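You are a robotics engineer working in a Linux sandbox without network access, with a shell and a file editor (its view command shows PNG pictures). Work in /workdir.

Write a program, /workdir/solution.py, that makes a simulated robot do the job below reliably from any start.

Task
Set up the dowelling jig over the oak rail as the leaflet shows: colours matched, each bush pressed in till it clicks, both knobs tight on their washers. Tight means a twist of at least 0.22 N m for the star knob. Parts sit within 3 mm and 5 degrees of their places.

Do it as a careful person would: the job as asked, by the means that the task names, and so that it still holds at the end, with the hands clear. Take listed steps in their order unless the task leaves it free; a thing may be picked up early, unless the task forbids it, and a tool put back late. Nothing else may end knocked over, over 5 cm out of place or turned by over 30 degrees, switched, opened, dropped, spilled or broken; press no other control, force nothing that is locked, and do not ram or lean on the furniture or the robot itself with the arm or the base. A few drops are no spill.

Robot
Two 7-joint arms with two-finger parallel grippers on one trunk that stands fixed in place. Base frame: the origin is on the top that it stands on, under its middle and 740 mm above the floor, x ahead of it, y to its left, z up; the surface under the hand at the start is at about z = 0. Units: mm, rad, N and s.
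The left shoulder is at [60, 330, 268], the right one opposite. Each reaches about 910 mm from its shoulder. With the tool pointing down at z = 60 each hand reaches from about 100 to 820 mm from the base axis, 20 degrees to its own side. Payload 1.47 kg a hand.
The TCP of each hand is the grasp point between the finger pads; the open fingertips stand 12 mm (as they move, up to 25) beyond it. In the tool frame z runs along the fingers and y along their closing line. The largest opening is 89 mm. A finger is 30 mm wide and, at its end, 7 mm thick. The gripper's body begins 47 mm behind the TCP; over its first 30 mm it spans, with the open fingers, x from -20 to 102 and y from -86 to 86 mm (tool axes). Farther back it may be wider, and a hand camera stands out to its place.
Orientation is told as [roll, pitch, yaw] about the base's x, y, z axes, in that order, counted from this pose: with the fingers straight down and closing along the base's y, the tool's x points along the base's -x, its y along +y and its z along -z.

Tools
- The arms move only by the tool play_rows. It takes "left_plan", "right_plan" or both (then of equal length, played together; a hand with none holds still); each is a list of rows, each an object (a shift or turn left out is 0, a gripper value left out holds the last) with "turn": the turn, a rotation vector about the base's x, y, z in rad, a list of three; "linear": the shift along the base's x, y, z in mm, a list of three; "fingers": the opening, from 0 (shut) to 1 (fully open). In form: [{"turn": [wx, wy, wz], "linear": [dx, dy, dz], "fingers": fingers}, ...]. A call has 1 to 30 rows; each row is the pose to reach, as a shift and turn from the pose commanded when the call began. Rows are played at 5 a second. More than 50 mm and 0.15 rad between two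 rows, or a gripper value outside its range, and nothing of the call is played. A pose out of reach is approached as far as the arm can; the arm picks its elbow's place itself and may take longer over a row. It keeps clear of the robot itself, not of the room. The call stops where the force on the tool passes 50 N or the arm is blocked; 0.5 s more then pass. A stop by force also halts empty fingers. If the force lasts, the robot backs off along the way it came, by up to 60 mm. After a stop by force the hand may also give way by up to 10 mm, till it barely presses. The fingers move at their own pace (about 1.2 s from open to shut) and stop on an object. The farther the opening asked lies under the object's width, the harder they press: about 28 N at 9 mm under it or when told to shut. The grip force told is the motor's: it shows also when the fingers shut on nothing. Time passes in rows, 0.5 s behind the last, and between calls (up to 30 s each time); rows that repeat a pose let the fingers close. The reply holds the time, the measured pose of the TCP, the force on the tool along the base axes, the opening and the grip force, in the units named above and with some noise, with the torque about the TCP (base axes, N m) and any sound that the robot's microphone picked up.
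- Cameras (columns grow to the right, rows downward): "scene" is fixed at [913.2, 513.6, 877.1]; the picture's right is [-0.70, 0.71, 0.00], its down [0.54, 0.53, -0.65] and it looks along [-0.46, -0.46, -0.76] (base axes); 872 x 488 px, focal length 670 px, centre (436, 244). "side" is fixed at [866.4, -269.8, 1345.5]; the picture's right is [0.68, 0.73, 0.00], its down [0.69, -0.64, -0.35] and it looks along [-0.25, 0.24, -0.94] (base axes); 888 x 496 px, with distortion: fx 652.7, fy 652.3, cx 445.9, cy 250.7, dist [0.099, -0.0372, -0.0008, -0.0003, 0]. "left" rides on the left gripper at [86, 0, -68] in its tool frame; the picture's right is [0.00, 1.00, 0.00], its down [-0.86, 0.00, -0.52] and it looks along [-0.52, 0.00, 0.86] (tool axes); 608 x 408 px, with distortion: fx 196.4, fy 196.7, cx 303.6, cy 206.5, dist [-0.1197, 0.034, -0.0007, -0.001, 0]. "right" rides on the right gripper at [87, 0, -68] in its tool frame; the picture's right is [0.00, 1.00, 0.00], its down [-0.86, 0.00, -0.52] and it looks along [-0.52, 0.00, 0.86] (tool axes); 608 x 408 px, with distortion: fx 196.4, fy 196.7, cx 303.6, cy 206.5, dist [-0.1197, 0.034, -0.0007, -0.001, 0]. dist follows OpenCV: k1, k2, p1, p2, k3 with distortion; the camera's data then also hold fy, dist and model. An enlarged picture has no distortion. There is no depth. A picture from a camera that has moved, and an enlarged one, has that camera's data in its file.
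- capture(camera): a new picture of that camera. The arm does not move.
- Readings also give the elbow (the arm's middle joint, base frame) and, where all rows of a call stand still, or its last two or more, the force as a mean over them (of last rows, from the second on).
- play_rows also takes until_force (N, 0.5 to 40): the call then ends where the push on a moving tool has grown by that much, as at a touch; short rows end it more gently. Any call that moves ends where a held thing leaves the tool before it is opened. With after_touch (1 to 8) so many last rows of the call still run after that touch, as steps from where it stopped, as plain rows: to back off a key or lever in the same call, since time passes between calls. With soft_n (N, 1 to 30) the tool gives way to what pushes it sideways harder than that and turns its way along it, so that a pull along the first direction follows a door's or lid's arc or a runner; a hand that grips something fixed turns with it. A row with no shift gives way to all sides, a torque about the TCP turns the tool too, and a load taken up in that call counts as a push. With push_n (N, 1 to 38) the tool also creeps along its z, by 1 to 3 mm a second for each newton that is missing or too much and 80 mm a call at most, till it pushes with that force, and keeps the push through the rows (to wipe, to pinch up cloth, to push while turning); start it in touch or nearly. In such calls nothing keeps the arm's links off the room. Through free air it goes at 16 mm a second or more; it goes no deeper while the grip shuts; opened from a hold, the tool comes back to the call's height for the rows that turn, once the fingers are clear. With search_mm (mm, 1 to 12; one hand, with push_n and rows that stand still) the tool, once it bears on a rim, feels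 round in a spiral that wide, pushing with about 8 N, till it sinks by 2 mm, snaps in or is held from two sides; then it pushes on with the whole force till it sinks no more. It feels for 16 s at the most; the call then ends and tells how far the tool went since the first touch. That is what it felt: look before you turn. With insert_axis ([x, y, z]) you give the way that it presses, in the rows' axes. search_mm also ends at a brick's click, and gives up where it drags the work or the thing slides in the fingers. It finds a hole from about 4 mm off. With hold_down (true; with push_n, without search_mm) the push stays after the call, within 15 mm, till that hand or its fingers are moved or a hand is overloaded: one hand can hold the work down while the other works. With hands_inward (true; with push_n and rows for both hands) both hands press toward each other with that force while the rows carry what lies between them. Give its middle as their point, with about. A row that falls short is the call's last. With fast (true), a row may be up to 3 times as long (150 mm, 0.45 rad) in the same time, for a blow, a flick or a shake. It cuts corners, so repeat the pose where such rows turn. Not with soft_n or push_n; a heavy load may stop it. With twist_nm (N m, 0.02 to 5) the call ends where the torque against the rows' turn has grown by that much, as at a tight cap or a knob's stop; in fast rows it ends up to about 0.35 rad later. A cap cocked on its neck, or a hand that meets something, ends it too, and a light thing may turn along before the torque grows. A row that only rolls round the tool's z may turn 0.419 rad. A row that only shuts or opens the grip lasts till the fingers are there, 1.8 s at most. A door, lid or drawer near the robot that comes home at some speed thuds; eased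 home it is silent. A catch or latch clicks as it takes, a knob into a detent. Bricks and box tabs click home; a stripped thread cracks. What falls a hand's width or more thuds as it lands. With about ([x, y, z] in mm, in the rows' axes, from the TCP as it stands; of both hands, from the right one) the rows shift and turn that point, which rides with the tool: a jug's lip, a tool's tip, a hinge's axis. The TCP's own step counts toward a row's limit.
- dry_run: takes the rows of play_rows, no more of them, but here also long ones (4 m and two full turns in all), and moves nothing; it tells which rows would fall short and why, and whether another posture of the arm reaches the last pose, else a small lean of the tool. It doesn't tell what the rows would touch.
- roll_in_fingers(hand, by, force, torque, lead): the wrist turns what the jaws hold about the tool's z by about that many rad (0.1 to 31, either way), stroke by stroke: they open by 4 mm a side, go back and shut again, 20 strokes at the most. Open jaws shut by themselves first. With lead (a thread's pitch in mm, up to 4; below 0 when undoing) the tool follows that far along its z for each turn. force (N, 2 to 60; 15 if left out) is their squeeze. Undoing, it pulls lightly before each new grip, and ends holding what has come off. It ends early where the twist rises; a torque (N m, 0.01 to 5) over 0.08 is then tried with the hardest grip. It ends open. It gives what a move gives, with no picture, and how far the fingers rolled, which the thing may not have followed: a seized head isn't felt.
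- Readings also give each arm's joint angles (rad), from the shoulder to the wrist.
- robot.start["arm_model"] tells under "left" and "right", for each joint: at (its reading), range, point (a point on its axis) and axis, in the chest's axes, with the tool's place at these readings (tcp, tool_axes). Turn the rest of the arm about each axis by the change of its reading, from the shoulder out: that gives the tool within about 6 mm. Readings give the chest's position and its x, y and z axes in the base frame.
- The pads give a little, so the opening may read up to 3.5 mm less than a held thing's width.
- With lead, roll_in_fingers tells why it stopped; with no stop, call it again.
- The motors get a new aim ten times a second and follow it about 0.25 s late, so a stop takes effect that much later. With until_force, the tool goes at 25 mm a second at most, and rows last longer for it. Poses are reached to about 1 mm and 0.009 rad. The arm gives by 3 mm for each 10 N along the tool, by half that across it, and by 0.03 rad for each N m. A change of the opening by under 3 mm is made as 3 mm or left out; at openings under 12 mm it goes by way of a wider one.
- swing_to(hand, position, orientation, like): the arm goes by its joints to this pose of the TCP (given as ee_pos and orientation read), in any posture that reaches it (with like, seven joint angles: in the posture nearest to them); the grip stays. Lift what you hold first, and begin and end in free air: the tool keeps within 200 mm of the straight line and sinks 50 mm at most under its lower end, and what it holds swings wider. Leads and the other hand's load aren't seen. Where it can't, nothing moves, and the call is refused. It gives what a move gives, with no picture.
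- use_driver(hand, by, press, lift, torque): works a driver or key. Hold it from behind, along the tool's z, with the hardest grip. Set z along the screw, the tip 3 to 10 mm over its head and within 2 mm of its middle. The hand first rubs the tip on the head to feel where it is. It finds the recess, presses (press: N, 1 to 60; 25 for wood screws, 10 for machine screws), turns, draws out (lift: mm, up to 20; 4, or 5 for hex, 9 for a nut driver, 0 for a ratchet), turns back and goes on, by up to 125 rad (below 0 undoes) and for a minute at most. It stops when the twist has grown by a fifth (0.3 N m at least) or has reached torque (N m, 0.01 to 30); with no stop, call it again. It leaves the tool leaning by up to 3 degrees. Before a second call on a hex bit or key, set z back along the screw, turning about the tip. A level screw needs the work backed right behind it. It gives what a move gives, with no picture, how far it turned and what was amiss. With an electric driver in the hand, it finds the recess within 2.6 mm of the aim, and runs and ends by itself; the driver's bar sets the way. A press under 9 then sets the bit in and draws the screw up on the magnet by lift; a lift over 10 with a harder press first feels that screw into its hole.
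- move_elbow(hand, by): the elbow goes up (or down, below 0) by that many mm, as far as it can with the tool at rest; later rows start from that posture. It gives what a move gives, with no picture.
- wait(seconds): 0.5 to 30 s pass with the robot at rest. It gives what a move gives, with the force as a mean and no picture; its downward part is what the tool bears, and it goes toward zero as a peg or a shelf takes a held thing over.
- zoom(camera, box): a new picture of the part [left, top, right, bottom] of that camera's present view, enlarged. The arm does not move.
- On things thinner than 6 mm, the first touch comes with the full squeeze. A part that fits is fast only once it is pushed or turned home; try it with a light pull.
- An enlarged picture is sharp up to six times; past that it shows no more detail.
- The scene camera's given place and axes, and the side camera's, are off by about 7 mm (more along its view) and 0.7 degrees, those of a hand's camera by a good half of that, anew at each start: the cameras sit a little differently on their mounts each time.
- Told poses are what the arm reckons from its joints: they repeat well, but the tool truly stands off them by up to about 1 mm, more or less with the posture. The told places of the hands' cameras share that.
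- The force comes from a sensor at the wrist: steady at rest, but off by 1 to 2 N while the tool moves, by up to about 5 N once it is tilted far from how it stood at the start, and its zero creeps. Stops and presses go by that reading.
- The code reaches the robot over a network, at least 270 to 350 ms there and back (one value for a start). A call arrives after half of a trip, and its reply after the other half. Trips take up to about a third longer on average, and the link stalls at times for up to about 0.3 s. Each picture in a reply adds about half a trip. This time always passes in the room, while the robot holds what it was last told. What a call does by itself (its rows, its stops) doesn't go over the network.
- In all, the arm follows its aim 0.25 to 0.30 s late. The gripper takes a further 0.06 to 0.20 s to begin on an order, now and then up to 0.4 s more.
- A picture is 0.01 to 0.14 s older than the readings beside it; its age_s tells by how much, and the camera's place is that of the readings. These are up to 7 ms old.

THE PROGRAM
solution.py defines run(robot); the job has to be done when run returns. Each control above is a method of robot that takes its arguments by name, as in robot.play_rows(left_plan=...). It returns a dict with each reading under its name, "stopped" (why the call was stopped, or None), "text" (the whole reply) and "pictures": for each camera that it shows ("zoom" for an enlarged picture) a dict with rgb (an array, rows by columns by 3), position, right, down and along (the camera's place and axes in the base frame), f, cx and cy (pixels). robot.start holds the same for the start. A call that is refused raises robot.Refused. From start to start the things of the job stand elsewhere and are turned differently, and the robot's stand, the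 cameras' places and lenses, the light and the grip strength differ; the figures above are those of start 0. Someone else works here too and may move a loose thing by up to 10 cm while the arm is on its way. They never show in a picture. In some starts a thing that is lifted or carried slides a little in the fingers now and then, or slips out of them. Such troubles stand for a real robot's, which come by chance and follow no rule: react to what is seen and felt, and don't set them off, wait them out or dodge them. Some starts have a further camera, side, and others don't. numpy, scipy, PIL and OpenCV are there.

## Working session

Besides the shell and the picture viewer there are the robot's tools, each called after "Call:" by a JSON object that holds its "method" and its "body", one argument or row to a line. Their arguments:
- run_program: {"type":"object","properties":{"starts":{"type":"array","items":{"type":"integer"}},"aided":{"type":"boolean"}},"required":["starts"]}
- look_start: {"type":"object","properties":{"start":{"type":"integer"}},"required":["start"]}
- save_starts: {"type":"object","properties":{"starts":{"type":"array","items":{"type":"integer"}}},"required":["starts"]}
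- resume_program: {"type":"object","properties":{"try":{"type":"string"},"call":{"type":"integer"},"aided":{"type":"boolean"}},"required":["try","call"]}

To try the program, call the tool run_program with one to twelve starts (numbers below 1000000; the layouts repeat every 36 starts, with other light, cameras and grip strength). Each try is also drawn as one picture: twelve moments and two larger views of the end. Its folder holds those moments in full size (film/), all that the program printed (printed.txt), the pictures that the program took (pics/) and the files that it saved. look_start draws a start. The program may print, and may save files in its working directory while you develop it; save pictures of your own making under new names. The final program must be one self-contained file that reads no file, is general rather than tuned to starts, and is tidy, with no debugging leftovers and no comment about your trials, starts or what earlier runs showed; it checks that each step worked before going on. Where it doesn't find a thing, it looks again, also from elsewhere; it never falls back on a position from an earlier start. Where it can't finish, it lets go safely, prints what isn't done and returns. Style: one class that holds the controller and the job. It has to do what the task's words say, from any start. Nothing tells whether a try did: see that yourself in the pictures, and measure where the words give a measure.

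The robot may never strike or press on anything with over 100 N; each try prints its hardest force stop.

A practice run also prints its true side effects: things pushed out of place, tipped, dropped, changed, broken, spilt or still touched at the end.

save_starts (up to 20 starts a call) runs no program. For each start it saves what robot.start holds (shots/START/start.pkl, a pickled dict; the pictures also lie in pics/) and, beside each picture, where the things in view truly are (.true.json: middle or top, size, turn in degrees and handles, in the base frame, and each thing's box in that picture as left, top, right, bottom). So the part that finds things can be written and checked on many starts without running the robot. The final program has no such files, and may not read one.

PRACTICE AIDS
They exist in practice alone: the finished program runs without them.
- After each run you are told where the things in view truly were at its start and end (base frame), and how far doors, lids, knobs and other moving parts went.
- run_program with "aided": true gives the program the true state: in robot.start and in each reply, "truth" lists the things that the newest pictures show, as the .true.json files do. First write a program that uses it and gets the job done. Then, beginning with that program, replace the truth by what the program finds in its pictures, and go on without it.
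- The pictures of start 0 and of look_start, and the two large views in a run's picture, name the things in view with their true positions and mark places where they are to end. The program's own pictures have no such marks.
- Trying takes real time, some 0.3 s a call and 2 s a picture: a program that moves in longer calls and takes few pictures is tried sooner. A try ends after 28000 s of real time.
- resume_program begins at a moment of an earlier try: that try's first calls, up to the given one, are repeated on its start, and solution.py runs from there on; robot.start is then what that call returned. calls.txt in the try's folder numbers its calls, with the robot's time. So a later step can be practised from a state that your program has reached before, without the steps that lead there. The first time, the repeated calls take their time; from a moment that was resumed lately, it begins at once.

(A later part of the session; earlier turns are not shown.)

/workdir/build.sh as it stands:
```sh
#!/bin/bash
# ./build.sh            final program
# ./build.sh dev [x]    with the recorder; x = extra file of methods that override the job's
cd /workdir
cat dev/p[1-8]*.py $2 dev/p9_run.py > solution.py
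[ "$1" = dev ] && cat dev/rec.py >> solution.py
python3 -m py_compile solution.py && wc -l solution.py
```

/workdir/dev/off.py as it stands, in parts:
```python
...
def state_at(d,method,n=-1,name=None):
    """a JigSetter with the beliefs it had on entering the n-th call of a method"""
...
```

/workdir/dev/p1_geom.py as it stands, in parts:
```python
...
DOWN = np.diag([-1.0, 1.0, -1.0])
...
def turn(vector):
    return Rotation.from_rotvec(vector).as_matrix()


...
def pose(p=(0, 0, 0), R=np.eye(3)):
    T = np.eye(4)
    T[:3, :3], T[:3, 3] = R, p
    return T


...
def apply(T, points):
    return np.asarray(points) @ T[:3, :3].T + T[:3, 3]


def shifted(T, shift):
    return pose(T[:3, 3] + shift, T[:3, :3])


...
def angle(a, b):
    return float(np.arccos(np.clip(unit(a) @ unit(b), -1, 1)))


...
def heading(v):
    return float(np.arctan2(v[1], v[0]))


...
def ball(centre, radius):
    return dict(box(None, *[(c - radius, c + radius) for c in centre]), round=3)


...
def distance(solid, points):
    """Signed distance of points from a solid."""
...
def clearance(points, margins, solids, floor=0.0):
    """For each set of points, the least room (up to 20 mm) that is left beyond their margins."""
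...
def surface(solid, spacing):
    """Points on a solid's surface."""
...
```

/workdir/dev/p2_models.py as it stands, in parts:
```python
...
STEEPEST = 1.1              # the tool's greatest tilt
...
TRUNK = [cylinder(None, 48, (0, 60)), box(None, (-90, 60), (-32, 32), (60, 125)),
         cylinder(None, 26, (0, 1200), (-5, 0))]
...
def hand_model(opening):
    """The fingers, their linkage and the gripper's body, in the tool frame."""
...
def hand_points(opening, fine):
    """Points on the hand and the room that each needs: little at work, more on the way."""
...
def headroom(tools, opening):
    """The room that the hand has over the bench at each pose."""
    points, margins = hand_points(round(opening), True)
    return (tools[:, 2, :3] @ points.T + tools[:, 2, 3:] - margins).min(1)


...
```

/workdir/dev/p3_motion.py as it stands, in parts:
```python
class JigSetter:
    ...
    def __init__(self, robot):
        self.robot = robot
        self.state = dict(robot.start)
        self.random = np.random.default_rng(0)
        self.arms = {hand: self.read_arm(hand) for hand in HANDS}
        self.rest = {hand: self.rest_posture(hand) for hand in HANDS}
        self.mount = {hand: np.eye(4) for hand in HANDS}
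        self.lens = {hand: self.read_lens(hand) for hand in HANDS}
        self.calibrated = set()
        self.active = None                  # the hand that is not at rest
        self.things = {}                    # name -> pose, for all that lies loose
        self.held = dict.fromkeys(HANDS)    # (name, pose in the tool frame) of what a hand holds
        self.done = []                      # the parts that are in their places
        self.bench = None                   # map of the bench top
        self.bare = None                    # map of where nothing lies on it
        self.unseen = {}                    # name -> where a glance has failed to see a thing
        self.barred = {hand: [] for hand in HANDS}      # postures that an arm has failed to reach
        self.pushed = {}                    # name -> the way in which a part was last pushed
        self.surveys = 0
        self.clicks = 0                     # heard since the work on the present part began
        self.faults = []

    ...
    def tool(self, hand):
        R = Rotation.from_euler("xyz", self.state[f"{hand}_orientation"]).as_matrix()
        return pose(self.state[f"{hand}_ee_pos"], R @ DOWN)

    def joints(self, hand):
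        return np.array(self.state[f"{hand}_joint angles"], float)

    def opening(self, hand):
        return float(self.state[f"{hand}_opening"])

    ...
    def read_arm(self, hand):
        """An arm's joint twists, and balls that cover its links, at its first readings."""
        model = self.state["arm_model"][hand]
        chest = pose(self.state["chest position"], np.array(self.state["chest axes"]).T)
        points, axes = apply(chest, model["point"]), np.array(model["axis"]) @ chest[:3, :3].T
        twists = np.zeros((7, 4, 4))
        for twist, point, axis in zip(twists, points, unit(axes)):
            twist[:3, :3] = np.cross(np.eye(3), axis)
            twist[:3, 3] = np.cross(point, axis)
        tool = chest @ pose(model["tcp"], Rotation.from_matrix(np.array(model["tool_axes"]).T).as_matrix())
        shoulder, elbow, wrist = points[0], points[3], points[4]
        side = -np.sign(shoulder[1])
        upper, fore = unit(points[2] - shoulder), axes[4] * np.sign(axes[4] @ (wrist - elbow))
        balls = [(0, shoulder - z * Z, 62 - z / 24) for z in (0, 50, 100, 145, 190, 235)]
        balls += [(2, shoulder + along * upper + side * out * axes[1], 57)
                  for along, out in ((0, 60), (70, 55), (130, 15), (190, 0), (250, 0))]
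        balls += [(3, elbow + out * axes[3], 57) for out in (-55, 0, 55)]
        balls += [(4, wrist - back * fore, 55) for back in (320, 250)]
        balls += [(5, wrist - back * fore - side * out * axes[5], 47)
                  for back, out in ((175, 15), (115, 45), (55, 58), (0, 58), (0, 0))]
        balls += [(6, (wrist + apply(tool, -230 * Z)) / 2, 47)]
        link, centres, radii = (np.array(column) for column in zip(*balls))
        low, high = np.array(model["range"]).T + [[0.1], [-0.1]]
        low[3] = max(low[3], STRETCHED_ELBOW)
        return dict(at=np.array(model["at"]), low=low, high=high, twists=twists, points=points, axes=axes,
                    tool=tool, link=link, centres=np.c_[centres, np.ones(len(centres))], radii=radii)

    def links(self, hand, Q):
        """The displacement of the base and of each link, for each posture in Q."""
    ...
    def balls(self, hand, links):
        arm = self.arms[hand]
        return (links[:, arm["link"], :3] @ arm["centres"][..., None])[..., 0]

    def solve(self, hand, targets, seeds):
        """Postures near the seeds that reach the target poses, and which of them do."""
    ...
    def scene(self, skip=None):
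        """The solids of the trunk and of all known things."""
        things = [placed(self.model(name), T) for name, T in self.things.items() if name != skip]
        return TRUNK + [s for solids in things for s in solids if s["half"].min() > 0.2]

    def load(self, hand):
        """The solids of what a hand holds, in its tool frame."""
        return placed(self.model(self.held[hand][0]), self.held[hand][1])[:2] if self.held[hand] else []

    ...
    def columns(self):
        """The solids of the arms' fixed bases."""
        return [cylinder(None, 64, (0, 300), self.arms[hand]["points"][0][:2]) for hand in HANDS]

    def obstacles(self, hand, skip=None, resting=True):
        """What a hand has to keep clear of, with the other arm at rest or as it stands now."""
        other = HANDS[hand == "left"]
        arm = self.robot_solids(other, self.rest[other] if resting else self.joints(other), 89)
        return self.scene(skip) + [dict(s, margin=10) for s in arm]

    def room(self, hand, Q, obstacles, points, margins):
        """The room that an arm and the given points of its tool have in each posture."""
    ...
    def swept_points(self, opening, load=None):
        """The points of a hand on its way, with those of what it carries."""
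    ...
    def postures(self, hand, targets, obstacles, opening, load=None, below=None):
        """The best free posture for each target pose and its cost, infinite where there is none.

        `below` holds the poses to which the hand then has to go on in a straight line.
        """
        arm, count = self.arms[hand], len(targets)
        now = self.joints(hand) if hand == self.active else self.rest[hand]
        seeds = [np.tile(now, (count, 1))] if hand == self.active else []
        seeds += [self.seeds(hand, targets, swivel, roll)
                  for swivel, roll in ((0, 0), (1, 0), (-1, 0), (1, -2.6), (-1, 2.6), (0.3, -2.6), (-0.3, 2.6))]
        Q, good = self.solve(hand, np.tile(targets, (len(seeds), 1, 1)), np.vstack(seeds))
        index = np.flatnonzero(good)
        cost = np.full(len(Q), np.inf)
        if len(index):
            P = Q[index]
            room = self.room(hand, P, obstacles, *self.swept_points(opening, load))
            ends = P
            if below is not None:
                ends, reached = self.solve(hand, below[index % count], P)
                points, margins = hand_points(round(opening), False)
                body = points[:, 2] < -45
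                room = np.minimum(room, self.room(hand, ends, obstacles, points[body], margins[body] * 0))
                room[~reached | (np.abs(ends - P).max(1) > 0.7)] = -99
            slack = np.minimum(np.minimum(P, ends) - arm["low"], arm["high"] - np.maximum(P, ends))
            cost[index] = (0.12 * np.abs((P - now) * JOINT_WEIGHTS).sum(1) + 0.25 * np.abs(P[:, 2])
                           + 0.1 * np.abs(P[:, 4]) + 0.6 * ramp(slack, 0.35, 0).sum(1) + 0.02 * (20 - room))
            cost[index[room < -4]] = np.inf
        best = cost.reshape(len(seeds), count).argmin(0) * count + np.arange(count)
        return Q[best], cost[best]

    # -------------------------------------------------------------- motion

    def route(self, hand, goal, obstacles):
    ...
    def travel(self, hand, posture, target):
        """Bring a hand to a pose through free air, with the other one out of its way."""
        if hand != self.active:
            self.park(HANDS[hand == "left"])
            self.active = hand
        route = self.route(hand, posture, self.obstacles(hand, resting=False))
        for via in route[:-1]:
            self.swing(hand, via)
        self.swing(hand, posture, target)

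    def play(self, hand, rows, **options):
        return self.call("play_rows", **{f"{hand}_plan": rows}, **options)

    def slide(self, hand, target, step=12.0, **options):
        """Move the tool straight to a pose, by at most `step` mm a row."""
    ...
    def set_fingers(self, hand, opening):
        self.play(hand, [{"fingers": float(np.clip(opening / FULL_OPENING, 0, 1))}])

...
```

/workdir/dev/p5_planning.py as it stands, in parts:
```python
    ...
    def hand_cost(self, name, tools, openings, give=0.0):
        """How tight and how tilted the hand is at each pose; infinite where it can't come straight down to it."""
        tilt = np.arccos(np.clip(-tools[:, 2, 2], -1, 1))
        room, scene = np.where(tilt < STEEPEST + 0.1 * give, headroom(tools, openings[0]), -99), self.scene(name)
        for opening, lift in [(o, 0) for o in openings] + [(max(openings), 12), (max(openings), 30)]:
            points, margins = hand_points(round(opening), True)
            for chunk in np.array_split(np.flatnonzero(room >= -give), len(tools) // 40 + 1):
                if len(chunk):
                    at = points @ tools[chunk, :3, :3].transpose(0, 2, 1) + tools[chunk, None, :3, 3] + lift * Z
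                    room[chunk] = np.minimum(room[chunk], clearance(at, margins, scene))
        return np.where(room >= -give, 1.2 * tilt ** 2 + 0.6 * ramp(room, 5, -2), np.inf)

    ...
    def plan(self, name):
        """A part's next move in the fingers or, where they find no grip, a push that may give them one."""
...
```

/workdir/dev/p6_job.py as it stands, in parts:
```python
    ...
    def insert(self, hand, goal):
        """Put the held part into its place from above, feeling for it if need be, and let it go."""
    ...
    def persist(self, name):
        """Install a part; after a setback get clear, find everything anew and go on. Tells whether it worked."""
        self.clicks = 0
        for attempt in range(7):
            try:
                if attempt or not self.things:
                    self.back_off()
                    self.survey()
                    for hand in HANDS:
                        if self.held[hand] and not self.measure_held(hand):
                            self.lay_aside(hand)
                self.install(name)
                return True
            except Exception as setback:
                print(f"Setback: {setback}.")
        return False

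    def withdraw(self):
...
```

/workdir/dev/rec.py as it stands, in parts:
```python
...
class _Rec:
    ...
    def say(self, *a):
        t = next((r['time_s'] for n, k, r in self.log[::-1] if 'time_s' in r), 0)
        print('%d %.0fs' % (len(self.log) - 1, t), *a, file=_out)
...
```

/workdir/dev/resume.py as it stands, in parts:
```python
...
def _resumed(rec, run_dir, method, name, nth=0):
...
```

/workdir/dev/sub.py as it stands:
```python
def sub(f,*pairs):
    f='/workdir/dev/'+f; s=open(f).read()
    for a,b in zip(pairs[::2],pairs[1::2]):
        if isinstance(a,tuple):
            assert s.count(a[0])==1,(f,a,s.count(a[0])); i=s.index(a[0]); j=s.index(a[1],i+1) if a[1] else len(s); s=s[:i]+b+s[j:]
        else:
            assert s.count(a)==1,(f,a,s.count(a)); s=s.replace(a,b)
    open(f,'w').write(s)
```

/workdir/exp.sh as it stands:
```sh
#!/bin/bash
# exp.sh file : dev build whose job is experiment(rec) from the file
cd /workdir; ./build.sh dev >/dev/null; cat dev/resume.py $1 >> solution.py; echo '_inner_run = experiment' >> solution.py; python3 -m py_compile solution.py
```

```bash
cd /workdir && cat dev/resume.py; cat dev/mc.py | head -70
```

```text
# ---- development resume: continue from a snapshot of an earlier try
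def _resumed(rec, run_dir, method, name, nth=0):
    log = _pickle.load(open(run_dir + '/log.pkl', 'rb'))
    snap = [s for s in _pickle.load(open(run_dir + '/snaps.pkl', 'rb')) if s['method'] == method and (name is None or any(isinstance(a, str) and a == name for a in s['args']))][nth]
    now, first = rec.start, dict(log[0][2])
    first['pictures'] = {c: dict(p, rgb=cv2.imread(log[0][2].get('dir', run_dir) + '/pics/000_%s.png' % c)[:, :, ::-1]) for c, p in first['pictures'].items()}
    rec.start = first; rec.log[0] = ('start', {}, dict(rec._strip(first), dir=log[0][2].get('dir', run_dir)))
    job = JigSetter(rec)
    job.state.update({k: v for k, v in now.items() if k != 'pictures'})
    for k in ('things', 'held', 'mount', 'done', 'active', 'bare', 'bench'): setattr(job, k, snap[k])
    job.calibrated, job.surveys = set(HANDS), 1
    return job, snap
def _show(j, hand, *a):
    s = j.state; j.robot.say(*a, np.array(s[hand + '_ee_pos']), 'F', np.array(s[hand + '_force']), 'M', np.array(s[hand + '_wrist_torque']), 'o', s[hand + '_opening'])
"""planner check on the true layouts; lying parts get a random heading"""
exec(open('/workdir/dev/off.py').read())
class Fake:
    def __init__(s,st): s.start=st
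def layout(s,rng):
    st=pickle.load(open(f'shots/{s}/start.pkl','rb')); j=JigSetter(Fake(st)); seen=[]
    for f in glob.glob(f'shots/{s}/**/*.true.json',recursive=True):
        d=json.load(open(f)); d=d if isinstance(d,list) else d.get('things',d)
        for t in d:
            if t['name'] in NAMES and not any(t['name']==u['name'] and t['centre']==u['centre'] for u in seen): seen.append(t)
    for t in seen:
        n=NAMES[t['name']]; tilt=np.radians(t.get('tilt') or 0); R=turn(np.radians(t['yaw'])*Z)
        if n in('washer','knob'): n+=' 2' if n+' 1' in j.things else ' 1'
        if is_round(n): R=turn(rng.uniform(0,7)*Z)@turn(tilt*Y)@turn((np.pi/6 if 1<tilt<2 else 0)*Z)
        c=np.array(t['centre'],float)
        if n in('bar','rail') and tilt>0.03:
            sc=[x for u in seen if NAMES[u['name']]=='tray' for x in placed(MODELS['tray'],pose((*u['centre'][:2],0),turn(np.radians(u['yaw'])*Z)))]
            P=surface(MODELS[n][0],4); Rs=[R@turn(tilt*(turn(a*Z)@X)) for a in np.arange(24)*np.pi/12]
            R=Rs[np.argmax(clearance(np.array([P@r.T+c for r in Rs]),np.zeros(len(P)),sc))]
        j.things[n]=pose(c-R@(CENTRE.get(kind(n),0)*Z),R)
    yaw=heading(j.things['leaflet'][:3,0]) if 'leaflet' in j.things else 0
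    if 'leaflet' in j.things: j.things['leaflet']=level(j.things['leaflet'])
    P=np.array([T[:2,3] for T in j.things.values()])
    hull=cv2.convexHull(np.rint((np.vstack([P+d for d in((70,70),(-70,70),(70,-70),(-70,-70))])-GRID[0,0])/CELL).astype(np.int32)[:,::-1].copy())
    j.bench=cv2.fillConvexPoly(np.zeros(GRID.shape[:2],np.uint8),hull,1); j.bare=j.bench.copy()
    for x in TRUNK+j.columns(): blank(j.bench,x,16)
    return j
def chain(j,name):
    out=[]
    for _ in range(6):
        try: r=j.plan(name)
        except RuntimeError as e: return out+['FAIL']
        j.active=r['hand']; g=r['goal']; tl=angle(g[:3,2],Z)
        if 'shift' in r: out.append('PUSH'); j.things[name]=g; continue
        o=r['hand'][0].upper()+('h' if r['final'] else '%.0f'%np.degrees(tl))
        if r['cost']>3.5: o+='(%.0f)'%r['cost']
        out.append(o)
        if r['final']: return out
        j.things[name]=toppled(name,g) if 0.5<tl<2.2 else shifted(g,-lowest(MODELS[kind(name)],g)*Z)
    return out+['LOOP']
if __name__=='__main__':
  for s in map(int,sys.argv[2:]):
    j=layout(s,np.random.default_rng(int(sys.argv[1]))); t=time.time(); line=[]
    for name in PARTS:
        if name in j.things:
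            c=chain(j,name); j.things[name]=j.things['bed']@home(name)
            try:
                if kind(name)=='knob':
                    st=j.strokes(name)[3]
                    if st<3: c.append('stroke%.0f'%np.degrees(st))
            except RuntimeError: c.append('NOSTROKE')
            if len(c)>1 or len(c[0])>2: line.append(name+':'+'>'.join(c))
            del j.things[name]
        j.done.append(name)
    print(s,'%.0fs'%(time.time()-t),' '.join(line),[n for n in('leaflet','board','tray') if n not in j.things] or '',flush=True)
```

```bash
cd /workdir && cat > dev/x5.py <<'E'
def experiment(rec):
    j, snap = _resumed(rec, '/workdir/runs/024_start30', 'plan', None, -1)
    hand, rng, out = 'right', np.random.default_rng(1), []
    j.active = hand
    j.slide(hand, shifted(j.tool(hand), (60, 30, 90)))
    own, other = j.arms['right']['points'][0] * (1, 1, 0), j.arms['left']['points'][0] * (1, 1, 0)
    tries = 0
    while len(out) < 72 and tries < 900:
        tries += 1
        k = len(out) % 6
        centre, az = (own, rng.uniform(-0.9, 1.3)) if k < 4 else (np.zeros(3), rng.uniform(-1.2, 0.2)) if k == 4 or len(out) % 12 == 5 else (other, rng.uniform(-1.0, -0.5))
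        way = turn(az * Z) @ X
        o = [20, 40, 55][len(out) // 24]
        R = turn(rng.uniform(0, 2 * np.pi) * Z) @ turn(rng.choice([0, 0, -0.5, 0.4, -0.9, 0.8]) * Y) @ DOWN
        T = pose(centre + 290 * way, R)
        T[2, 3] = 85 - headroom(T[None], o)[0] + rng.choice([0, 0, 40]) if k >= 4 else 50 - headroom(T[None], o)[0] + rng.choice([0, 0, 60])
        Q, cost = j.postures(hand, T[None], j.obstacles(hand), o)
        if not np.isfinite(cost[0]): continue
        # how far the joints allow, and the room over the things
        line = np.array([shifted(T, -d * way) for d in np.arange(0, 240, 8)]); q = Q[0]; n = 0
        things = [s for s in j.scene() if not any(s is t for t in TRUNK)]
        for t in line:
            P, ok = j.solve(hand, t[None], q[None])
            pts, m = j.swept_points(o)
            if not ok[0] or np.abs(P[0] - q).max() > 0.25 or clearance(apply(t, pts)[None], m * 0, things)[0] < 10: break
            q, n = P[0], n + 1
        if n < 5 or j.room(hand, q[None], j.obstacles(hand), *j.swept_points(o))[0] > 12: continue
        try:
            if abs(j.opening(hand) - o) > 4: j.set_fingers(hand, o)
            j.travel(hand, Q[0], T)
            r = j.play(hand, [{'linear': (-d * way).tolist()} for d in np.arange(1, n) * 8.0], until_force=15)
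            why = [l for l in r['text'].splitlines() if 'out of reach' in l or 'stopped' in l]
            out.append(dict(k=k, q=j.joints(hand), tool=j.tool(hand), o=j.opening(hand), why=why, way=way, q0=Q[0]))
            rec.say('PROBE', k, j.tool(hand)[:3, 3], j.joints(hand), (why or [''])[0][-90:])
            _pickle.dump(out, open('probes.pkl', 'wb'))
            j.slide(hand, T, 25)
        except RuntimeError as e: rec.say('ERR', e)
E
./exp.sh dev/x5.py
```

```text
(no output)
```

Call:
{"method": "resume_program", "body": {
  "try": "runs/024_start30",
  "call": 125,
  "aided": true
}}

```text
start 30: the program ran to its end; ended at 1261 s after 266 calls; force stops 0; side effects: none; picture: runs/025_start30/film.png
truly, at the start (base frame, mm): grey jig bed middle [194.0, 38.0, 33.0], turned -99.0 degrees; oak rail middle [213.0, 423.0, 21.0], turned 81.0 degrees; guide bar middle [290.0, 365.0, 23.0], turned -89.0 degrees; thick washer middle [247.0, -175.0, 20.0], turned -90.0 degrees; thick washer middle [247.0, -265.0, 20.0], turned -90.0 degrees; red drill bush middle [150.0, -268.0, 14.0], turned -74.0 degrees; yellow drill bush middle [247.0, -325.0, 12.0], turned 68.0 degrees; blue drill bush middle [172.0, -324.0, 12.0], turned -30.0 degrees; star knob middle [308.0, -175.0, 24.0], turned -90.0 degrees; star knob middle [312.0, -234.0, 24.0], turned 105.0 degrees; dowelling jig leaflet middle [497.0, 116.0, 133.0], turned -89.0 degrees; bush board middle [250.0, -220.0, 11.0], turned -90.0 degrees
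truly, at the end (base frame, mm): grey jig bed middle [194.0, 38.0, 33.0], turned -99.0 degrees; oak rail middle [194.0, 38.0, 24.0], turned -99.0 degrees; guide bar middle [194.0, 38.0, 42.0], turned -99.0 degrees; thick washer middle [247.0, -175.0, 20.0], turned -90.0 degrees; thick washer middle [247.0, -265.0, 20.0], turned -90.0 degrees; red drill bush middle [150.0, -268.0, 14.0], turned -74.0 degrees; yellow drill bush middle [247.0, -325.0, 12.0], turned 68.0 degrees; blue drill bush middle [172.0, -324.0, 12.0], turned -30.0 degrees; star knob middle [308.0, -175.0, 24.0], turned -90.0 degrees; star knob middle [312.0, -234.0, 24.0], turned 105.0 degrees; dowelling jig leaflet middle [497.0, 116.0, 133.0], turned -89.0 degrees; guide bar board middle [255.0, 365.0, 9.0], turned -89.0 degrees; bush board middle [250.0, -220.0, 11.0], turned -90.0 degrees; orange work shirt middle [23.0, 730.0, 11.0], its own corners (two of the hem, then the upper outer ends) [[181.0, 775.0, 9.0], [181.0, 683.0, 10.0], [78.0, 630.0, 10.0], [78.0, 831.0, 10.0]], the middle of its top edge [206.0, 730.0, 2.0], 29% lying open
```

```bash
cd /workdir; cat > /tmp/t31.py <<'E'
exec(open('/workdir/dev/off.py').read())
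import re
j=state_at('runs/024_start30','plan',-1)
P=pickle.load(open('runs/025_start30/probes.pkl','rb'))
arm=j.arms['right']
print(len(P))
rows=[]
for p in P:
    q=p['q']; links=j.links('right',q[None]); tool=links[0,7]@arm['tool']; B=j.balls('right',links)[0]
    pts,m=hand_points(round(p['o']),False); at=apply(tool,pts)
    out=[]
    for k in np.flatnonzero(arm['link']<5):
        d=np.linalg.norm(at-B[k],axis=1)-arm['radii'][k]; out.append((round(d.min()),'h%s-b%d'%(pts[d.argmin()].round().astype(int).tolist(),k)))
    for a in np.flatnonzero(arm['link']>3):
        for k in np.flatnonzero(arm['link']<3):
            if not (a==14 and k>=9): out.append((round(np.linalg.norm(B[a]-B[k])-arm['radii'][a]-arm['radii'][k]),'b%d-b%d'%(a,k)))
    for i,s in enumerate(TRUNK+j.columns()[:1]):
        d=distance(s,at); out.append((round(d.min()),'h%s-T%d'%(pts[d.argmin()].round().astype(int).tolist(),i)))
        d=distance(s,B)-arm['radii']; out.append((round(d.min()),'b%d-T%d'%(d.argmin(),i)))
    why=' '.join(p['why']); w=re.search(r'row \d+: ([^;]*)',why); w=w.group(1)[-16:] if w else why[:20]
    out=sorted(out)
    rows.append((p['k']>3,w,out[0][0],'%-16s o%2.0f q4 %.2f z%3.0f %s'%(w,p['o'],q[3],tool[2,3],out[:2])))
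for r in sorted(rows): print(r[3])
E
python3 /tmp/t31.py; grep -c ERR runs/025_start30/out.txt
```

```text
72
                 o40 q4 3.05 z139 [(-4, 'b18-b0'), (10, 'b19-b0')]
                 o55 q4 3.02 z 77 [(5, 'h[-34, -52, -150]-b1'), (12, 'h[-34, -52, -120]-b2')]
                 o20 q4 3.04 z 80 [(9, 'b18-b0'), (18, 'b18-b6')]
                 o55 q4 2.97 z137 [(9, 'h[-34, 52, -150]-b0'), (15, 'h[-34, 52, -120]-b1')]
                 o40 q4 3.05 z 79 [(10, 'b18-b0'), (23, 'b19-b0')]
                 o40 q4 3.07 z151 [(11, 'b18-b0'), (12, 'h[27, 27, -255]-b0')]
                 o20 q4 3.02 z 80 [(16, 'b18-b0'), (24, 'b18-b6')]
                 o55 q4 3.08 z 77 [(16, 'h[-7, -75, -32]-b3'), (23, 'h[-7, -75, -32]-b4')]
                 o20 q4 3.04 z 80 [(17, 'h[-9, 52, -173]-b6'), (24, 'h[37, 52, -150]-b1')]
                 o55 q4 3.07 z 78 [(17, 'h[7, -75, -32]-b3'), (20, 'h[-7, -75, -32]-b4')]
                 o20 q4 3.06 z 79 [(21, 'b18-b0'), (27, 'b15-b9')]
                 o40 q4 3.05 z 75 [(27, 'b15-b9'), (32, 'b15-b10')]
                 o55 q4 3.05 z 73 [(27, 'b15-b9'), (32, 'b15-b10')]
                 o55 q4 3.05 z 73 [(27, 'b15-b9'), (32, 'b15-b10')]
                 o20 q4 3.04 z 76 [(28, 'b15-b9'), (33, 'b15-b10')]
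                 o20 q4 3.05 z 80 [(28, 'b15-b9'), (33, 'b15-b10')]
                 o40 q4 3.05 z 79 [(28, 'b15-b9'), (33, 'b15-b10')]
                 o40 q4 3.05 z 79 [(28, 'b15-b9'), (33, 'b15-b10')]
                 o55 q4 3.04 z 77 [(28, 'b15-b9'), (33, 'b15-b10')]
                 o55 q4 2.96 z 78 [(29, 'b19-b2'), (30, 'b19-b1')]
the robot's body o20 q4 2.93 z140 [(0, 'h[109, 13, -86]-b0'), (7, 'h[95, 13, -64]-b1')]
the robot's body o40 q4 2.98 z 90 [(1, 'h[-7, -69, -30]-b3'), (12, 'h[7, -69, -30]-b4')]
the robot's body o20 q4 3.02 z139 [(2, 'h[9, 52, -173]-b0'), (6, 'h[-34, 52, -150]-b1')]
the robot's body o40 q4 2.98 z138 [(3, 'h[7, 69, -30]-b2'), (17, 'h[-7, 69, -30]-b3')]
the robot's body o20 q4 2.92 z 80 [(5, 'h[-7, -62, -75]-b3'), (9, 'h[37, -52, -150]-b1')]
the robot's body o20 q4 2.93 z 80 [(6, 'h[-7, 62, -75]-b3'), (9, 'h[37, 52, -150]-b1')]
the robot's body o40 q4 3.05 z 79 [(6, 'h[0, -38, -290]-b0'), (22, 'h[-27, -27, -255]-b1')]
the robot's body o40 q4 2.99 z139 [(7, 'h[-15, -28, 24]-b3'), (13, 'h[-17, -44, -12]-b2')]
the robot's body o40 q4 3.01 z139 [(8, 'h[-17, -44, -12]-b2'), (10, 'h[-15, -28, 24]-b3')]
the robot's body o20 q4 3.03 z 79 [(9, 'h[0, -38, -290]-b0'), (24, 'h[-27, -27, -255]-b1')]
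the robot's body o20 q4 3.00 z151 [(10, 'h[7, -62, -29]-b2'), (15, 'h[-7, -62, -52]-b1')]
the robot's body o20 q4 2.97 z 91 [(13, 'h[-7, -62, -29]-b3'), (23, 'h[7, -62, -29]-b4')]
the robot's body o20 q4 2.72 z151 [(15, 'h[-15, 10, 25]-b2'), (18, 'h[-15, 10, 25]-b3')]
the robot's body o20 q4 2.96 z140 [(15, 'h[-15, 18, 25]-b3'), (25, 'h[-15, 18, 25]-b2')]
the robot's body o40 q4 2.91 z 91 [(15, 'h[-7, 69, -30]-b3'), (25, 'h[-7, 69, -30]-b4')]
the robot's body o55 q4 2.83 z151 [(17, 'h[-17, 52, -14]-b2'), (23, 'h[-8, 42, 11]-b3')]
the robot's body o40 q4 2.71 z151 [(18, 'h[-15, 28, 24]-b2'), (21, 'h[-15, 28, 24]-b3')]
the robot's body o40 q4 3.01 z 79 [(18, 'h[38, 0, -290]-b0'), (31, 'b15-b9')]
the robot's body o40 q4 2.85 z 80 [(19, 'h[0, 38, -290]-b6'), (33, 'b17-T2')]
the robot's body o20 q4 2.94 z 79 [(24, 'h[7, -62, -29]-b3'), (28, 'h[7, -62, -29]-b4')]
the robot's body o40 q4 2.87 z 91 [(24, 'h[-7, 69, -30]-b3'), (27, 'h[-8, 34, 13]-b4')]
the robot's body o55 q4 2.91 z 77 [(26, 'h[15, 35, 22]-b4'), (28, 'h[17, 52, -14]-b3')]
the robot's body o55 q4 2.88 z 77 [(29, 'h[15, -35, 22]-b4'), (35, 'h[17, -52, -14]-b3')]
the robot's body o55 q4 3.02 z 77 [(30, 'b15-b9'), (32, 'h[-15, -35, 22]-b4')]
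the robot's body o55 q4 3.02 z 77 [(30, 'b15-b9'), (32, 'h[-15, 35, 22]-b4')]
the robot's body o55 q4 2.73 z 90 [(32, 'h[-15, -35, 22]-b4'), (36, 'h[-15, -35, 22]-b3')]
the robot's body o55 q4 2.73 z 91 [(32, 'h[-15, -35, 22]-b4'), (35, 'h[-15, -35, 22]-b3')]
the robot's body o55 q4 2.74 z 91 [(32, 'h[-15, 35, 22]-b4'), (36, 'h[-15, 35, 22]-b3')]
                 o20 q4 2.74 z111 [(-26, 'h[8, 24, 14]-T1'), (-22, 'h[30, 52, -47]-T2')]
                 o55 q4 2.56 z108 [(-26, 'b19-T2'), (26, 'h[-17, -52, -14]-T1')]
                 o20 q4 2.22 z166 [(-21, 'h[-23, -52, -47]-T2'), (22, 'h[15, -18, 25]-T1')]
                 o55 q4 2.76 z148 [(-19, 'h[-23, -52, -47]-T2'), (2, 'h[15, -28, 22]-T1')]
                 o40 q4 2.73 z113 [(-17, 'h[15, -20, 24]-T1'), (6, 'h[15, -20, 24]-T2')]
                 o55 q4 2.70 z113 [(-6, 'h[-15, 28, 22]-T1'), (17, 'h[-15, 28, 22]-T2')]
                 o40 q4 2.67 z150 [(0, 'h[7, 69, -76]-T2'), (2, 'h[15, 28, 24]-T1')]
                 o55 q4 2.84 z152 [(1, 'h[-15, 35, 22]-T2'), (10, 'h[15, -28, 22]-T1')]
                 o40 q4 2.57 z149 [(15, 'h[-8, 34, 13]-T1'), (15, 'h[7, 69, -76]-T2')]
                 o40 q4 2.50 z114 [(17, 'h[-7, 69, -30]-T1'), (47, 'h[-7, 69, -76]-T2')]
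et the other arm o40 q4 1.40 z125 [(9, 'h[-15, -28, 24]-T3'), (76, 'b15-b10')]
et the other arm o55 q4 1.73 z112 [(39, 'h[-15, -35, 22]-T3'), (76, 'b15-b10')]
et the other arm o40 q4 1.33 z114 [(40, 'h[7, 69, -30]-T3'), (53, 'b13-T2')]
et the other arm o20 q4 2.18 z115 [(57, 'h[15, -18, 25]-T3'), (69, 'b15-b10')]
et the other arm o55 q4 1.94 z152 [(61, 'h[-15, 28, 22]-T3'), (74, 'b15-b10')]
the robot's body o55 q4 2.44 z112 [(-59, 'b20-T2'), (-24, 'h[9, 52, -155]-T2')]
the robot's body o55 q4 2.13 z126 [(-34, 'b16-T2'), (-16, 'h[-34, -52, -120]-T2')]
the robot's body o20 q4 2.74 z115 [(-21, 'h[-56, -18, -119]-T2'), (-15, 'b21-T2')]
the robot's body o20 q4 2.64 z115 [(-18, 'h[8, -24, 14]-T1'), (-15, 'h[7, -62, -29]-T2')]
the robot's body o40 q4 2.79 z110 [(-18, 'h[109, -13, -86]-T2'), (23, 'h[17, -22, -12]-T1')]
the robot's body o20 q4 2.81 z166 [(-17, 'h[-34, 52, -150]-T2'), (7, 'h[95, 13, -64]-T1')]
the robot's body o40 q4 2.66 z126 [(-15, 'h[38, 0, -255]-T2'), (-14, 'b21-T2')]
the robot's body o20 q4 2.49 z155 [(-14, 'h[-34, -52, -120]-T2'), (18, 'b15-T2')]
the robot's body o20 q4 2.05 z126 [(4, 'h[-15, -10, 25]-T3'), (72, 'b15-b10')]
0
```

```bash
cd /workdir && cat > /tmp/t32.py <<'E'
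exec(open('/workdir/dev/off.py').read())
import re
j=state_at('runs/024_start30','plan',-1)
P=pickle.load(open('runs/025_start30/probes.pkl','rb'))
P.append(dict(k=0,q=np.array([0.094,-0.497,0.113,2.913,0.206,1.365,0.131]),o=40,why=['body'],tool=None))
arm=j.arms['right']; c=arm['points'][0][:2]
rows=[]
for p in P:
    if p['k']>3: continue
    q=p['q']; links=j.links('right',q[None]); tool=links[0,7]@arm['tool']
    def near(o,sel=slice(None)):
        pts=np.vstack([surface(s,6) for s in hand_model(o)[sel]]); at=apply(tool,pts)
        r=np.linalg.norm(at[:,:2]-c,axis=1)+np.maximum(at[:,2]-290,0); i=r.argmin(); return r[i],at[i,2],pts[i].round().astype(int).tolist(),np.degrees(heading(at[i,:2]-c))
    a,b=near(p['o']),near(88.7)
    lim=bool(p['why'])
    rows.append((not lim,a[1],'%s o%2.0f q1 %5.2f tilt %3.0f | r %3.0f z %3.0f az %3.0f %-18s | open r %3.0f z %3.0f %-16s'%('LIM' if lim else 'ok ',p['o'],q[0],np.degrees(angle(tool[:3,2],-Z)),a[0],a[1],a[3],a[2],b[0],b[1],b[2])))
for r in sorted(rows):
    if not r[0] or float(r[2].split('r ')[1][:3])<95: print(r[2])
E
python3 /tmp/t32.py
```

```text
LIM o55 q1 -0.05 tilt  29 | r  85 z  65 az  -6 [-15, -35, 22]     | open r  84 z  74 [-15, -52, 12]  
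LIM o55 q1  0.09 tilt  29 | r  86 z  65 az  -2 [-15, 35, 22]      | open r  90 z  74 [-15, 45, 12]   
LIM o55 q1 -0.82 tilt  46 | r  83 z  72 az -24 [15, -35, 22]      | open r  74 z  79 [15, -52, 12]   
LIM o55 q1 -0.26 tilt  51 | r  85 z  88 az -15 [-15, -35, 22]     | open r  92 z  94 [-15, -48, 12]  
LIM o55 q1 -0.16 tilt  52 | r  85 z  89 az   4 [-15, 35, 22]      | open r  85 z  95 [-15, 52, 12]   
LIM o55 q1 -0.02 tilt  52 | r  85 z  89 az -10 [-15, -35, 22]     | open r  93 z  95 [-15, -45, 12]  
LIM o40 q1  0.09 tilt  37 | r  78 z  93 az  24 [-15, 28, 24]      | open r  77 z 102 [-15, 52, 12]   
LIM o55 q1 -0.22 tilt  46 | r  80 z  99 az -27 [17, 51, -14]      | open r  69 z  79 [15, 52, 12]    
LIM o20 q1 -0.85 tilt  46 | r  78 z 105 az -54 [7, -62, -29]      | open r  58 z  81 [15, -52, 12]   
LIM o40 q1  0.20 tilt  52 | r  80 z 112 az  29 [-17, 44, -12]     | open r  63 z  95 [-15, 52, 12]   
LIM o40 q1  1.21 tilt  52 | r  57 z 114 az  51 [-7, -69, -30]     | open r  49 z 122 [-7, -87, -42]  
LIM o20 q1  0.09 tilt  52 | r  69 z 115 az -19 [-7, -62, -29]     | open r  53 z 122 [-7, -87, -42]  
LIM o40 q1 -1.35 tilt  51 | r  70 z 115 az -81 [-7, 69, -30]      | open r  61 z  96 [-8, 58, 1]     
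LIM o40 q1  1.45 tilt  29 | r  63 z 126 az  74 [-15, -28, 24]     | open r  59 z 136 [-15, -52, 12]  
LIM o20 q1  0.68 tilt  29 | r  71 z 126 az  34 [-15, 18, 25]      | open r  82 z 137 [-15, 45, 12]   
LIM o20 q1 -2.17 tilt  46 | r  61 z 127 az -61 [-7, -62, -75]     | open r  35 z 136 [-7, -87, -88]  
LIM o20 q1  1.20 tilt  46 | r  62 z 127 az   1 [-7, 62, -75]      | open r  36 z 136 [-7, 87, -88]   
LIM o20 q1  0.71 tilt  52 | r  70 z 148 az  40 [-15, 10, 25]      | open r  87 z 156 [-15, 45, 12]   
LIM o40 q1 -0.43 tilt  52 | r  73 z 148 az -22 [-15, 28, 24]      | open r  80 z 156 [-15, 48, 12]   
LIM o55 q1 -0.60 tilt  52 | r  74 z 151 az -45 [-8, 41, 11]       | open r  62 z 156 [-15, 52, 12]   
LIM o40 q1  1.26 tilt  29 | r  65 z 158 az  67 [-17, -44, -12]    | open r  53 z 135 [-15, -52, 12]  
LIM o40 q1  1.65 tilt  46 | r  61 z 164 az  75 [7, 69, -30]       | open r  51 z 173 [7, 87, -42]    
LIM o20 q1  1.25 tilt  51 | r  68 z 178 az  33 [-7, -62, -35]     | open r  43 z 183 [-7, -87, -42]  
LIM o20 q1  0.33 tilt  23 | r  62 z 262 az  37 [109, 13, -86]     | open r  62 z 262 [109, 13, -86]  
LIM o20 q1  0.76 tilt  46 | r  64 z 266 az   4 [9, 52, -173]      | open r  57 z 196 [-7, 87, -88]   
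LIM o20 q1  0.38 tilt  46 | r  69 z 275 az -61 [-9, -37, -290]    | open r  69 z 275 [-9, -37, -290] 
LIM o40 q1 -0.15 tilt  46 | r  67 z 278 az -91 [-3, -38, -290]    | open r  67 z 278 [-3, -38, -290] 
LIM o40 q1 -0.11 tilt  46 | r 134 z 279 az  88 [-3, 38, -290]     | open r 134 z 279 [-3, 38, -290]  
LIM o40 q1  0.29 tilt  29 | r  73 z 291 az -14 [35, 14, -261]     | open r  73 z 291 [35, 14, -261]  
ok  o55 q1  0.07 tilt  46 | r  71 z 105 az  27 [7, -75, -32]      | open r  59 z 112 [7, -87, -42]   
ok  o20 q1 -0.15 tilt  46 | r  90 z 105 az  30 [2, -62, -35]      | open r  66 z 113 [7, -87, -42]   
ok  o55 q1  0.51 tilt  28 | r  71 z 109 az  -2 [-7, -75, -32]     | open r  67 z 118 [-7, -87, -42]  
ok  o20 q1 -0.84 tilt  29 | r  80 z 194 az -18 [37, 52, -150]     | open r  80 z 194 [37, 52, -150]  
ok  o55 q1 -0.45 tilt  23 | r  63 z 202 az -10 [-34, -52, -150]   | open r  63 z 202 [-34, -52, -150]
ok  o20 q1  0.07 tilt  23 | r  91 z 204 az -45 [-34, 52, -150]    | open r  91 z 204 [-34, 52, -150] 
ok  o55 q1  1.56 tilt  23 | r  71 z 262 az  34 [-34, 52, -150]    | open r  64 z 215 [-7, 87, -88]   
ok  o40 q1 -0.00 tilt  52 | r  70 z 290 az -74 [25, 29, -255]     | open r  70 z 290 [25, 29, -255]  
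ok  o20 q1  0.67 tilt  23 | r  92 z 290 az   5 [-35, 14, -243]    | open r  92 z 290 [-35, 14, -243] 
```

```bash
cd /workdir && cat > /tmp/t33.py <<'E'
exec(open('/workdir/dev/off.py').read())
j=state_at('runs/024_start30','plan',-1)
P=pickle.load(open('runs/025_start30/probes.pkl','rb'))
arm=j.arms['right']; L=j.arms['left']; c=L['points'][0][:2]
LB=j.balls('left',j.links('left',j.rest['left'][None]))[0]
for p in P:
    if p['tool'][1,3]<100: continue
    q=p['q']; links=j.links('right',q[None]); tool=links[0,7]@arm['tool']; B=j.balls('right',links)[0]
    pts=np.vstack([surface(s,6) for s in hand_model(p['o'])]); at=apply(tool,pts)
    r=np.linalg.norm(at[:,:2]-c,axis=1)+np.maximum(at[:,2]-290,0); i=r.argmin()
    out=[]
    for k in range(len(LB)):
        d=np.linalg.norm(at-LB[k],axis=1)-L['radii'][k]; out.append((round(d.min()),'h%s-B%d'%(pts[d.argmin()].round().astype(int).tolist(),k)))
        d=np.linalg.norm(B-LB[k],axis=1)-L['radii'][k]-arm['radii']; out.append((round(d.min()),'b%d-B%d'%(d.argmin(),k)))
    print(' '.join(p['why'])[-75:],'| r %.0f z %.0f'%(r[i],at[i,2]),sorted(out)[:3])
E
python3 /tmp/t33.py
```

```text
 (row 25: the arm would meet the robot's body; short by 8.0 mm and 0.0 rad) | r 68 z 122 [(12, 'h[-15, -14, 25]-B3'), (24, 'h[-15, -14, 25]-B2'), (25, 'h[-56, -18, -79]-B6')]
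 18 (row 18: the arm would meet the other arm; short by 8.0 mm and 0.0 rad) | r 121 z 108 [(20, 'h[106, -13, -82]-B6'), (51, 'h[109, -13, -86]-B7'), (65, 'h[15, -18, 25]-B3')]
 23 (row 23: the arm would meet the other arm; short by 5.0 mm and 0.0 rad) | r 73 z 122 [(17, 'h[-15, -28, 24]-B3'), (18, 'h[-56, -18, -79]-B6'), (23, 'h[-17, -44, -12]-B2')]
 18 (row 18: the arm would meet the other arm; short by 7.0 mm and 0.0 rad) | r 104 z 144 [(16, 'h[37, 52, -126]-B6'), (47, 'h[109, 13, -86]-B7'), (48, 'h[30, 52, -47]-B2')]
 19 (row 19: the arm would meet the other arm; short by 9.0 mm and 0.0 rad) | r 124 z 140 [(22, 'h[-56, 0, -79]-B6'), (49, 'h[-56, 18, -108]-B7'), (70, 'h[-15, 28, 22]-B2')]
 21 (row 21: the arm would meet the other arm; short by 9.0 mm and 0.0 rad) | r 103 z 100 [(21, 'h[-56, -18, -102]-B6'), (49, 'h[-15, -35, 22]-B3'), (51, 'h[-15, -35, 22]-B4')]
```

```bash
cd /workdir && (python3 dev/mc.py 1 0 1 2 3 4 6 7 8 9 10 11 12 > /tmp/mc_old_a.txt 2>&1 & python3 dev/mc.py 1 13 14 15 16 17 18 19 20 21 22 23 24 25 > /tmp/mc_old_b.txt 2>&1 & sleep 5; python3 - <<'E'
import sys; sys.path.insert(0,'dev')
from sub import sub
sub('p3_motion.py',
'''        balls = [(0, shoulder - z * Z, 62 - z / 24) for z in (0, 50, 100, 145, 190, 235)]
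        balls += [(2, shoulder + along * upper + side * out * axes[1], 57)
                  for along, out in ((0, 60), (70, 55), (130, 15), (190, 0), (250, 0))]
''','''        balls = [(0, shoulder - z * Z, radius)
                 for z, radius in ((0, 66), (50, 62), (100, 66), (145, 72), (195, 87), (240, 88))]
        balls += [(2, shoulder + along * upper + side * out * axes[1], 57 if along else 72)
                  for along, out in ((0, 60), (70, 55), (130, 15), (190, 0), (250, 0))]
''',
'''        self.pushed = {} ''','''        self.aim = np.eye(4)                # the pose to which a hand was last sent
        self.shunned = []                   # such poses, where the work on the present part went wrong
        self.pushed = {} ''',
'''    def obstacles(self, hand, skip=None, resting=True):''','''    def bases(self):
        """The room round the arms' bases into which the robot doesn't let a hand go."""
        return [ball(centre[:3], radius) for arm in self.arms.values()
                for link, centre, radius in zip(arm["link"], arm["centres"], arm["radii"]) if link == 0]

    def obstacles(self, hand, skip=None, resting=True):''',
'''        best = cost.reshape(len(seeds), count).argmin(0) * count + np.arange(count)
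        return Q[best], cost[best]
''','''        best = cost.reshape(len(seeds), count).argmin(0) * count + np.arange(count)
        failures = sum((np.linalg.norm((targets - T)[:, :3, 3], axis=1) < 30)
                       & (np.linalg.norm((targets - T)[:, :3, :3], axis=(1, 2)) < 0.6) for T in self.shunned)
        return Q[best], cost[best] + np.where(failures > 1, np.inf, 3 * failures)
''',
'''        `below` holds the poses to which the hand then has to go on in a straight line.
''','''        `below` holds the poses to which the hand then has to go on in a straight line. A pose at which the
        work has gone wrong costs more, and is given up after the second time.
''',
'''        route = self.route(hand, posture, self.obstacles(hand, resting=False))
''','''        self.aim = target
        route = self.route(hand, posture, self.obstacles(hand, resting=False))
''')
sub('p5_planning.py','''        room, scene = np.where(tilt < STEEPEST + 0.1 * give, headroom(tools, openings[0]), -99), self.scene(name)
''','''        room = np.where(tilt < STEEPEST + 0.1 * give, headroom(tools, openings[0]), -99)
        scene = self.scene(name) + self.bases()
''')
sub('p6_job.py','''        self.clicks = 0
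        for attempt''','''        self.clicks, self.shunned = 0, []
        for attempt''','''                print(f"Setback: {setback}.")
        return False''','''                print(f"Setback: {setback}.")
                self.shunned.append(self.aim)
        return False''')
E
wait); cat /tmp/mc_old_a.txt /tmp/mc_old_b.txt | cut -c1-200
```

```text
Still running in the background as job /tmp/bash_jobs.1000/6fa19add5b7e (pid 7255).
```

```bash
cd /workdir && cat /tmp/bash_jobs.1000/6fa19add5b7e/stdout /tmp/bash_jobs.1000/6fa19add5b7e/stderr | cut -c1-170; cat > /tmp/t34.py <<'E'
exec(open('/workdir/dev/off.py').read())
j=state_at('runs/024_start30','plan',-1); j.active='right'
P=pickle.load(open('runs/025_start30/probes.pkl','rb'))
P.append(dict(k=0,q=np.array([0.094,-0.497,0.113,2.913,0.206,1.365,0.131]),o=40,why=['body'],tool=None))
r={True:[],False:[]}
for p in P:
    if p['k']>3: continue
    r[bool(p['why'])].append(round(j.room('right',p['q'][None],[],*j.swept_points(p['o']))[0]))
print('limit',sorted(r[True])); print('ok',sorted(r[False]))
j.active='left'; t=time.time(); m=j.plan('red'); print(time.time()-t,{k:v for k,v in m.items() if k in('hand','final','cost','posture','shift')}, m['goal'][:3,3], (m['part']@m['grip']) if 'grip' in m else m['tool'])
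E
python3 /tmp/t34.py
```

```text
0 26s rail:Lh(4) bar:Rh(4) ['tray']
1 48s red:R90(4)>R0(4)>Rh blue:R90>R0(4)>Rh 
2 31s rail:Lh(5) bar:Lh(5) ['tray']
3 25s knob 1:Rh>stroke120 
4 37s rail:Lh(4) bar:Lh(4) knob 1:R90(4)>Rh(5) ['tray']
6 26s blue:Rh(5) 
7 60s rail:FAIL bar:Rh(5) red:R0(4)>Rh ['tray']
8 59s yellow:R90(4)>R0(4)>Rh blue:Rh(5) knob 2:R90(5)>Rh(4) 
9 48s rail:Rh(4) yellow:R90(5)>R0(5)>Rh knob 2:Rh>stroke120 
10 59s rail:Lh(4) yellow:R90(6)>R0(4)>Rh 
11 49s knob 2:R90(5)>Rh(5) 
12 41s rail:Rh(4) ['tray']
13 34s blue:R90(5)>R0(4)>Rh 
14 54s red:L90(5)>L0(5)>Lh yellow:R0(5)>Rh blue:L0(5)>Lh 
15 29s rail:Lh(4) knob 2:Lh>stroke60 
16 42s rail:Lh(4) yellow:R90(6)>R0(4)>Rh ['tray']
17 34s bar:PUSH>Rh(6) knob 2:R90(5)>Rh(4) 
18 55s rail:Lh(4) bar:Lh(4) yellow:L90(4)>L0(4)>Lh knob 2:Lh>stroke60 
19 44s rail:Lh(5) knob 2:R90(4)>Rh(5) ['tray']
20 34s rail:Rh(4) knob 1:Rh>stroke120 ['tray']
21 67s rail:Lh(4) yellow:L90>L0(4)>Lh blue:R0(5)>Rh 
22 56s yellow:R90(5)>R0(5)>Rh blue:R0(6)>Rh knob 2:Rh>stroke120 
23 58s rail:Rh(4) yellow:R0(4)>Rh blue:R0(5)>Rh 
24 70s red:R90(5)>R0(4)>Rh yellow:R90(4)>R0(4)>Rh knob 2:Rh>stroke120 
25 38s rail:Lh(4) ['tray']
limit [-26, -19, -18, -17, -16, -15, -14, -14, -13, -13, -13, -12, -12, -11, -10, -10, -9, -9, -9, -8, -8, -6, -6, -6, -4, -3, -3, -1, 1]
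ok [-20, -15, -8, -6, -5, -3, -2, 0, 3, 6, 9, 20, 20, 20, 20, 20, 20, 20, 20, 20]Traceback (most recent call last):
  File "/tmp/t34.py", line 10, in <module>
    j.active='left'; t=time.time(); m=j.plan('red'); print(time.time()-t,{k:v for k,v in m.items() if k in('hand','final','cost','posture','shift')}, m['goal'][:3,3], (m['part']@m['grip']) if 'grip' in m else m['tool'])
                                      ~~~~~~^^^^^^^
  File "all", line 1490, in plan
RuntimeError: the fingers can't get at the red
```

Call:
{"method": "save_starts", "body": {
  "starts": [26,27,28,29,30]
}}

```text
shots/26: start.pkl, pics/000_scene.true.json, pics/000_right.true.json, pics/000_left.true.json, pics/000_side.true.json
shots/27: start.pkl, pics/000_scene.true.json, pics/000_right.true.json, pics/000_left.true.json, pics/000_side.true.json
shots/28: start.pkl, pics/000_scene.true.json, pics/000_right.true.json, pics/000_left.true.json, pics/000_side.true.json
shots/29: start.pkl, pics/000_scene.true.json, pics/000_right.true.json, pics/000_left.true.json, pics/000_side.true.json
shots/30: start.pkl, pics/000_scene.true.json, pics/000_right.true.json, pics/000_left.true.json, pics/000_side.true.json
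```

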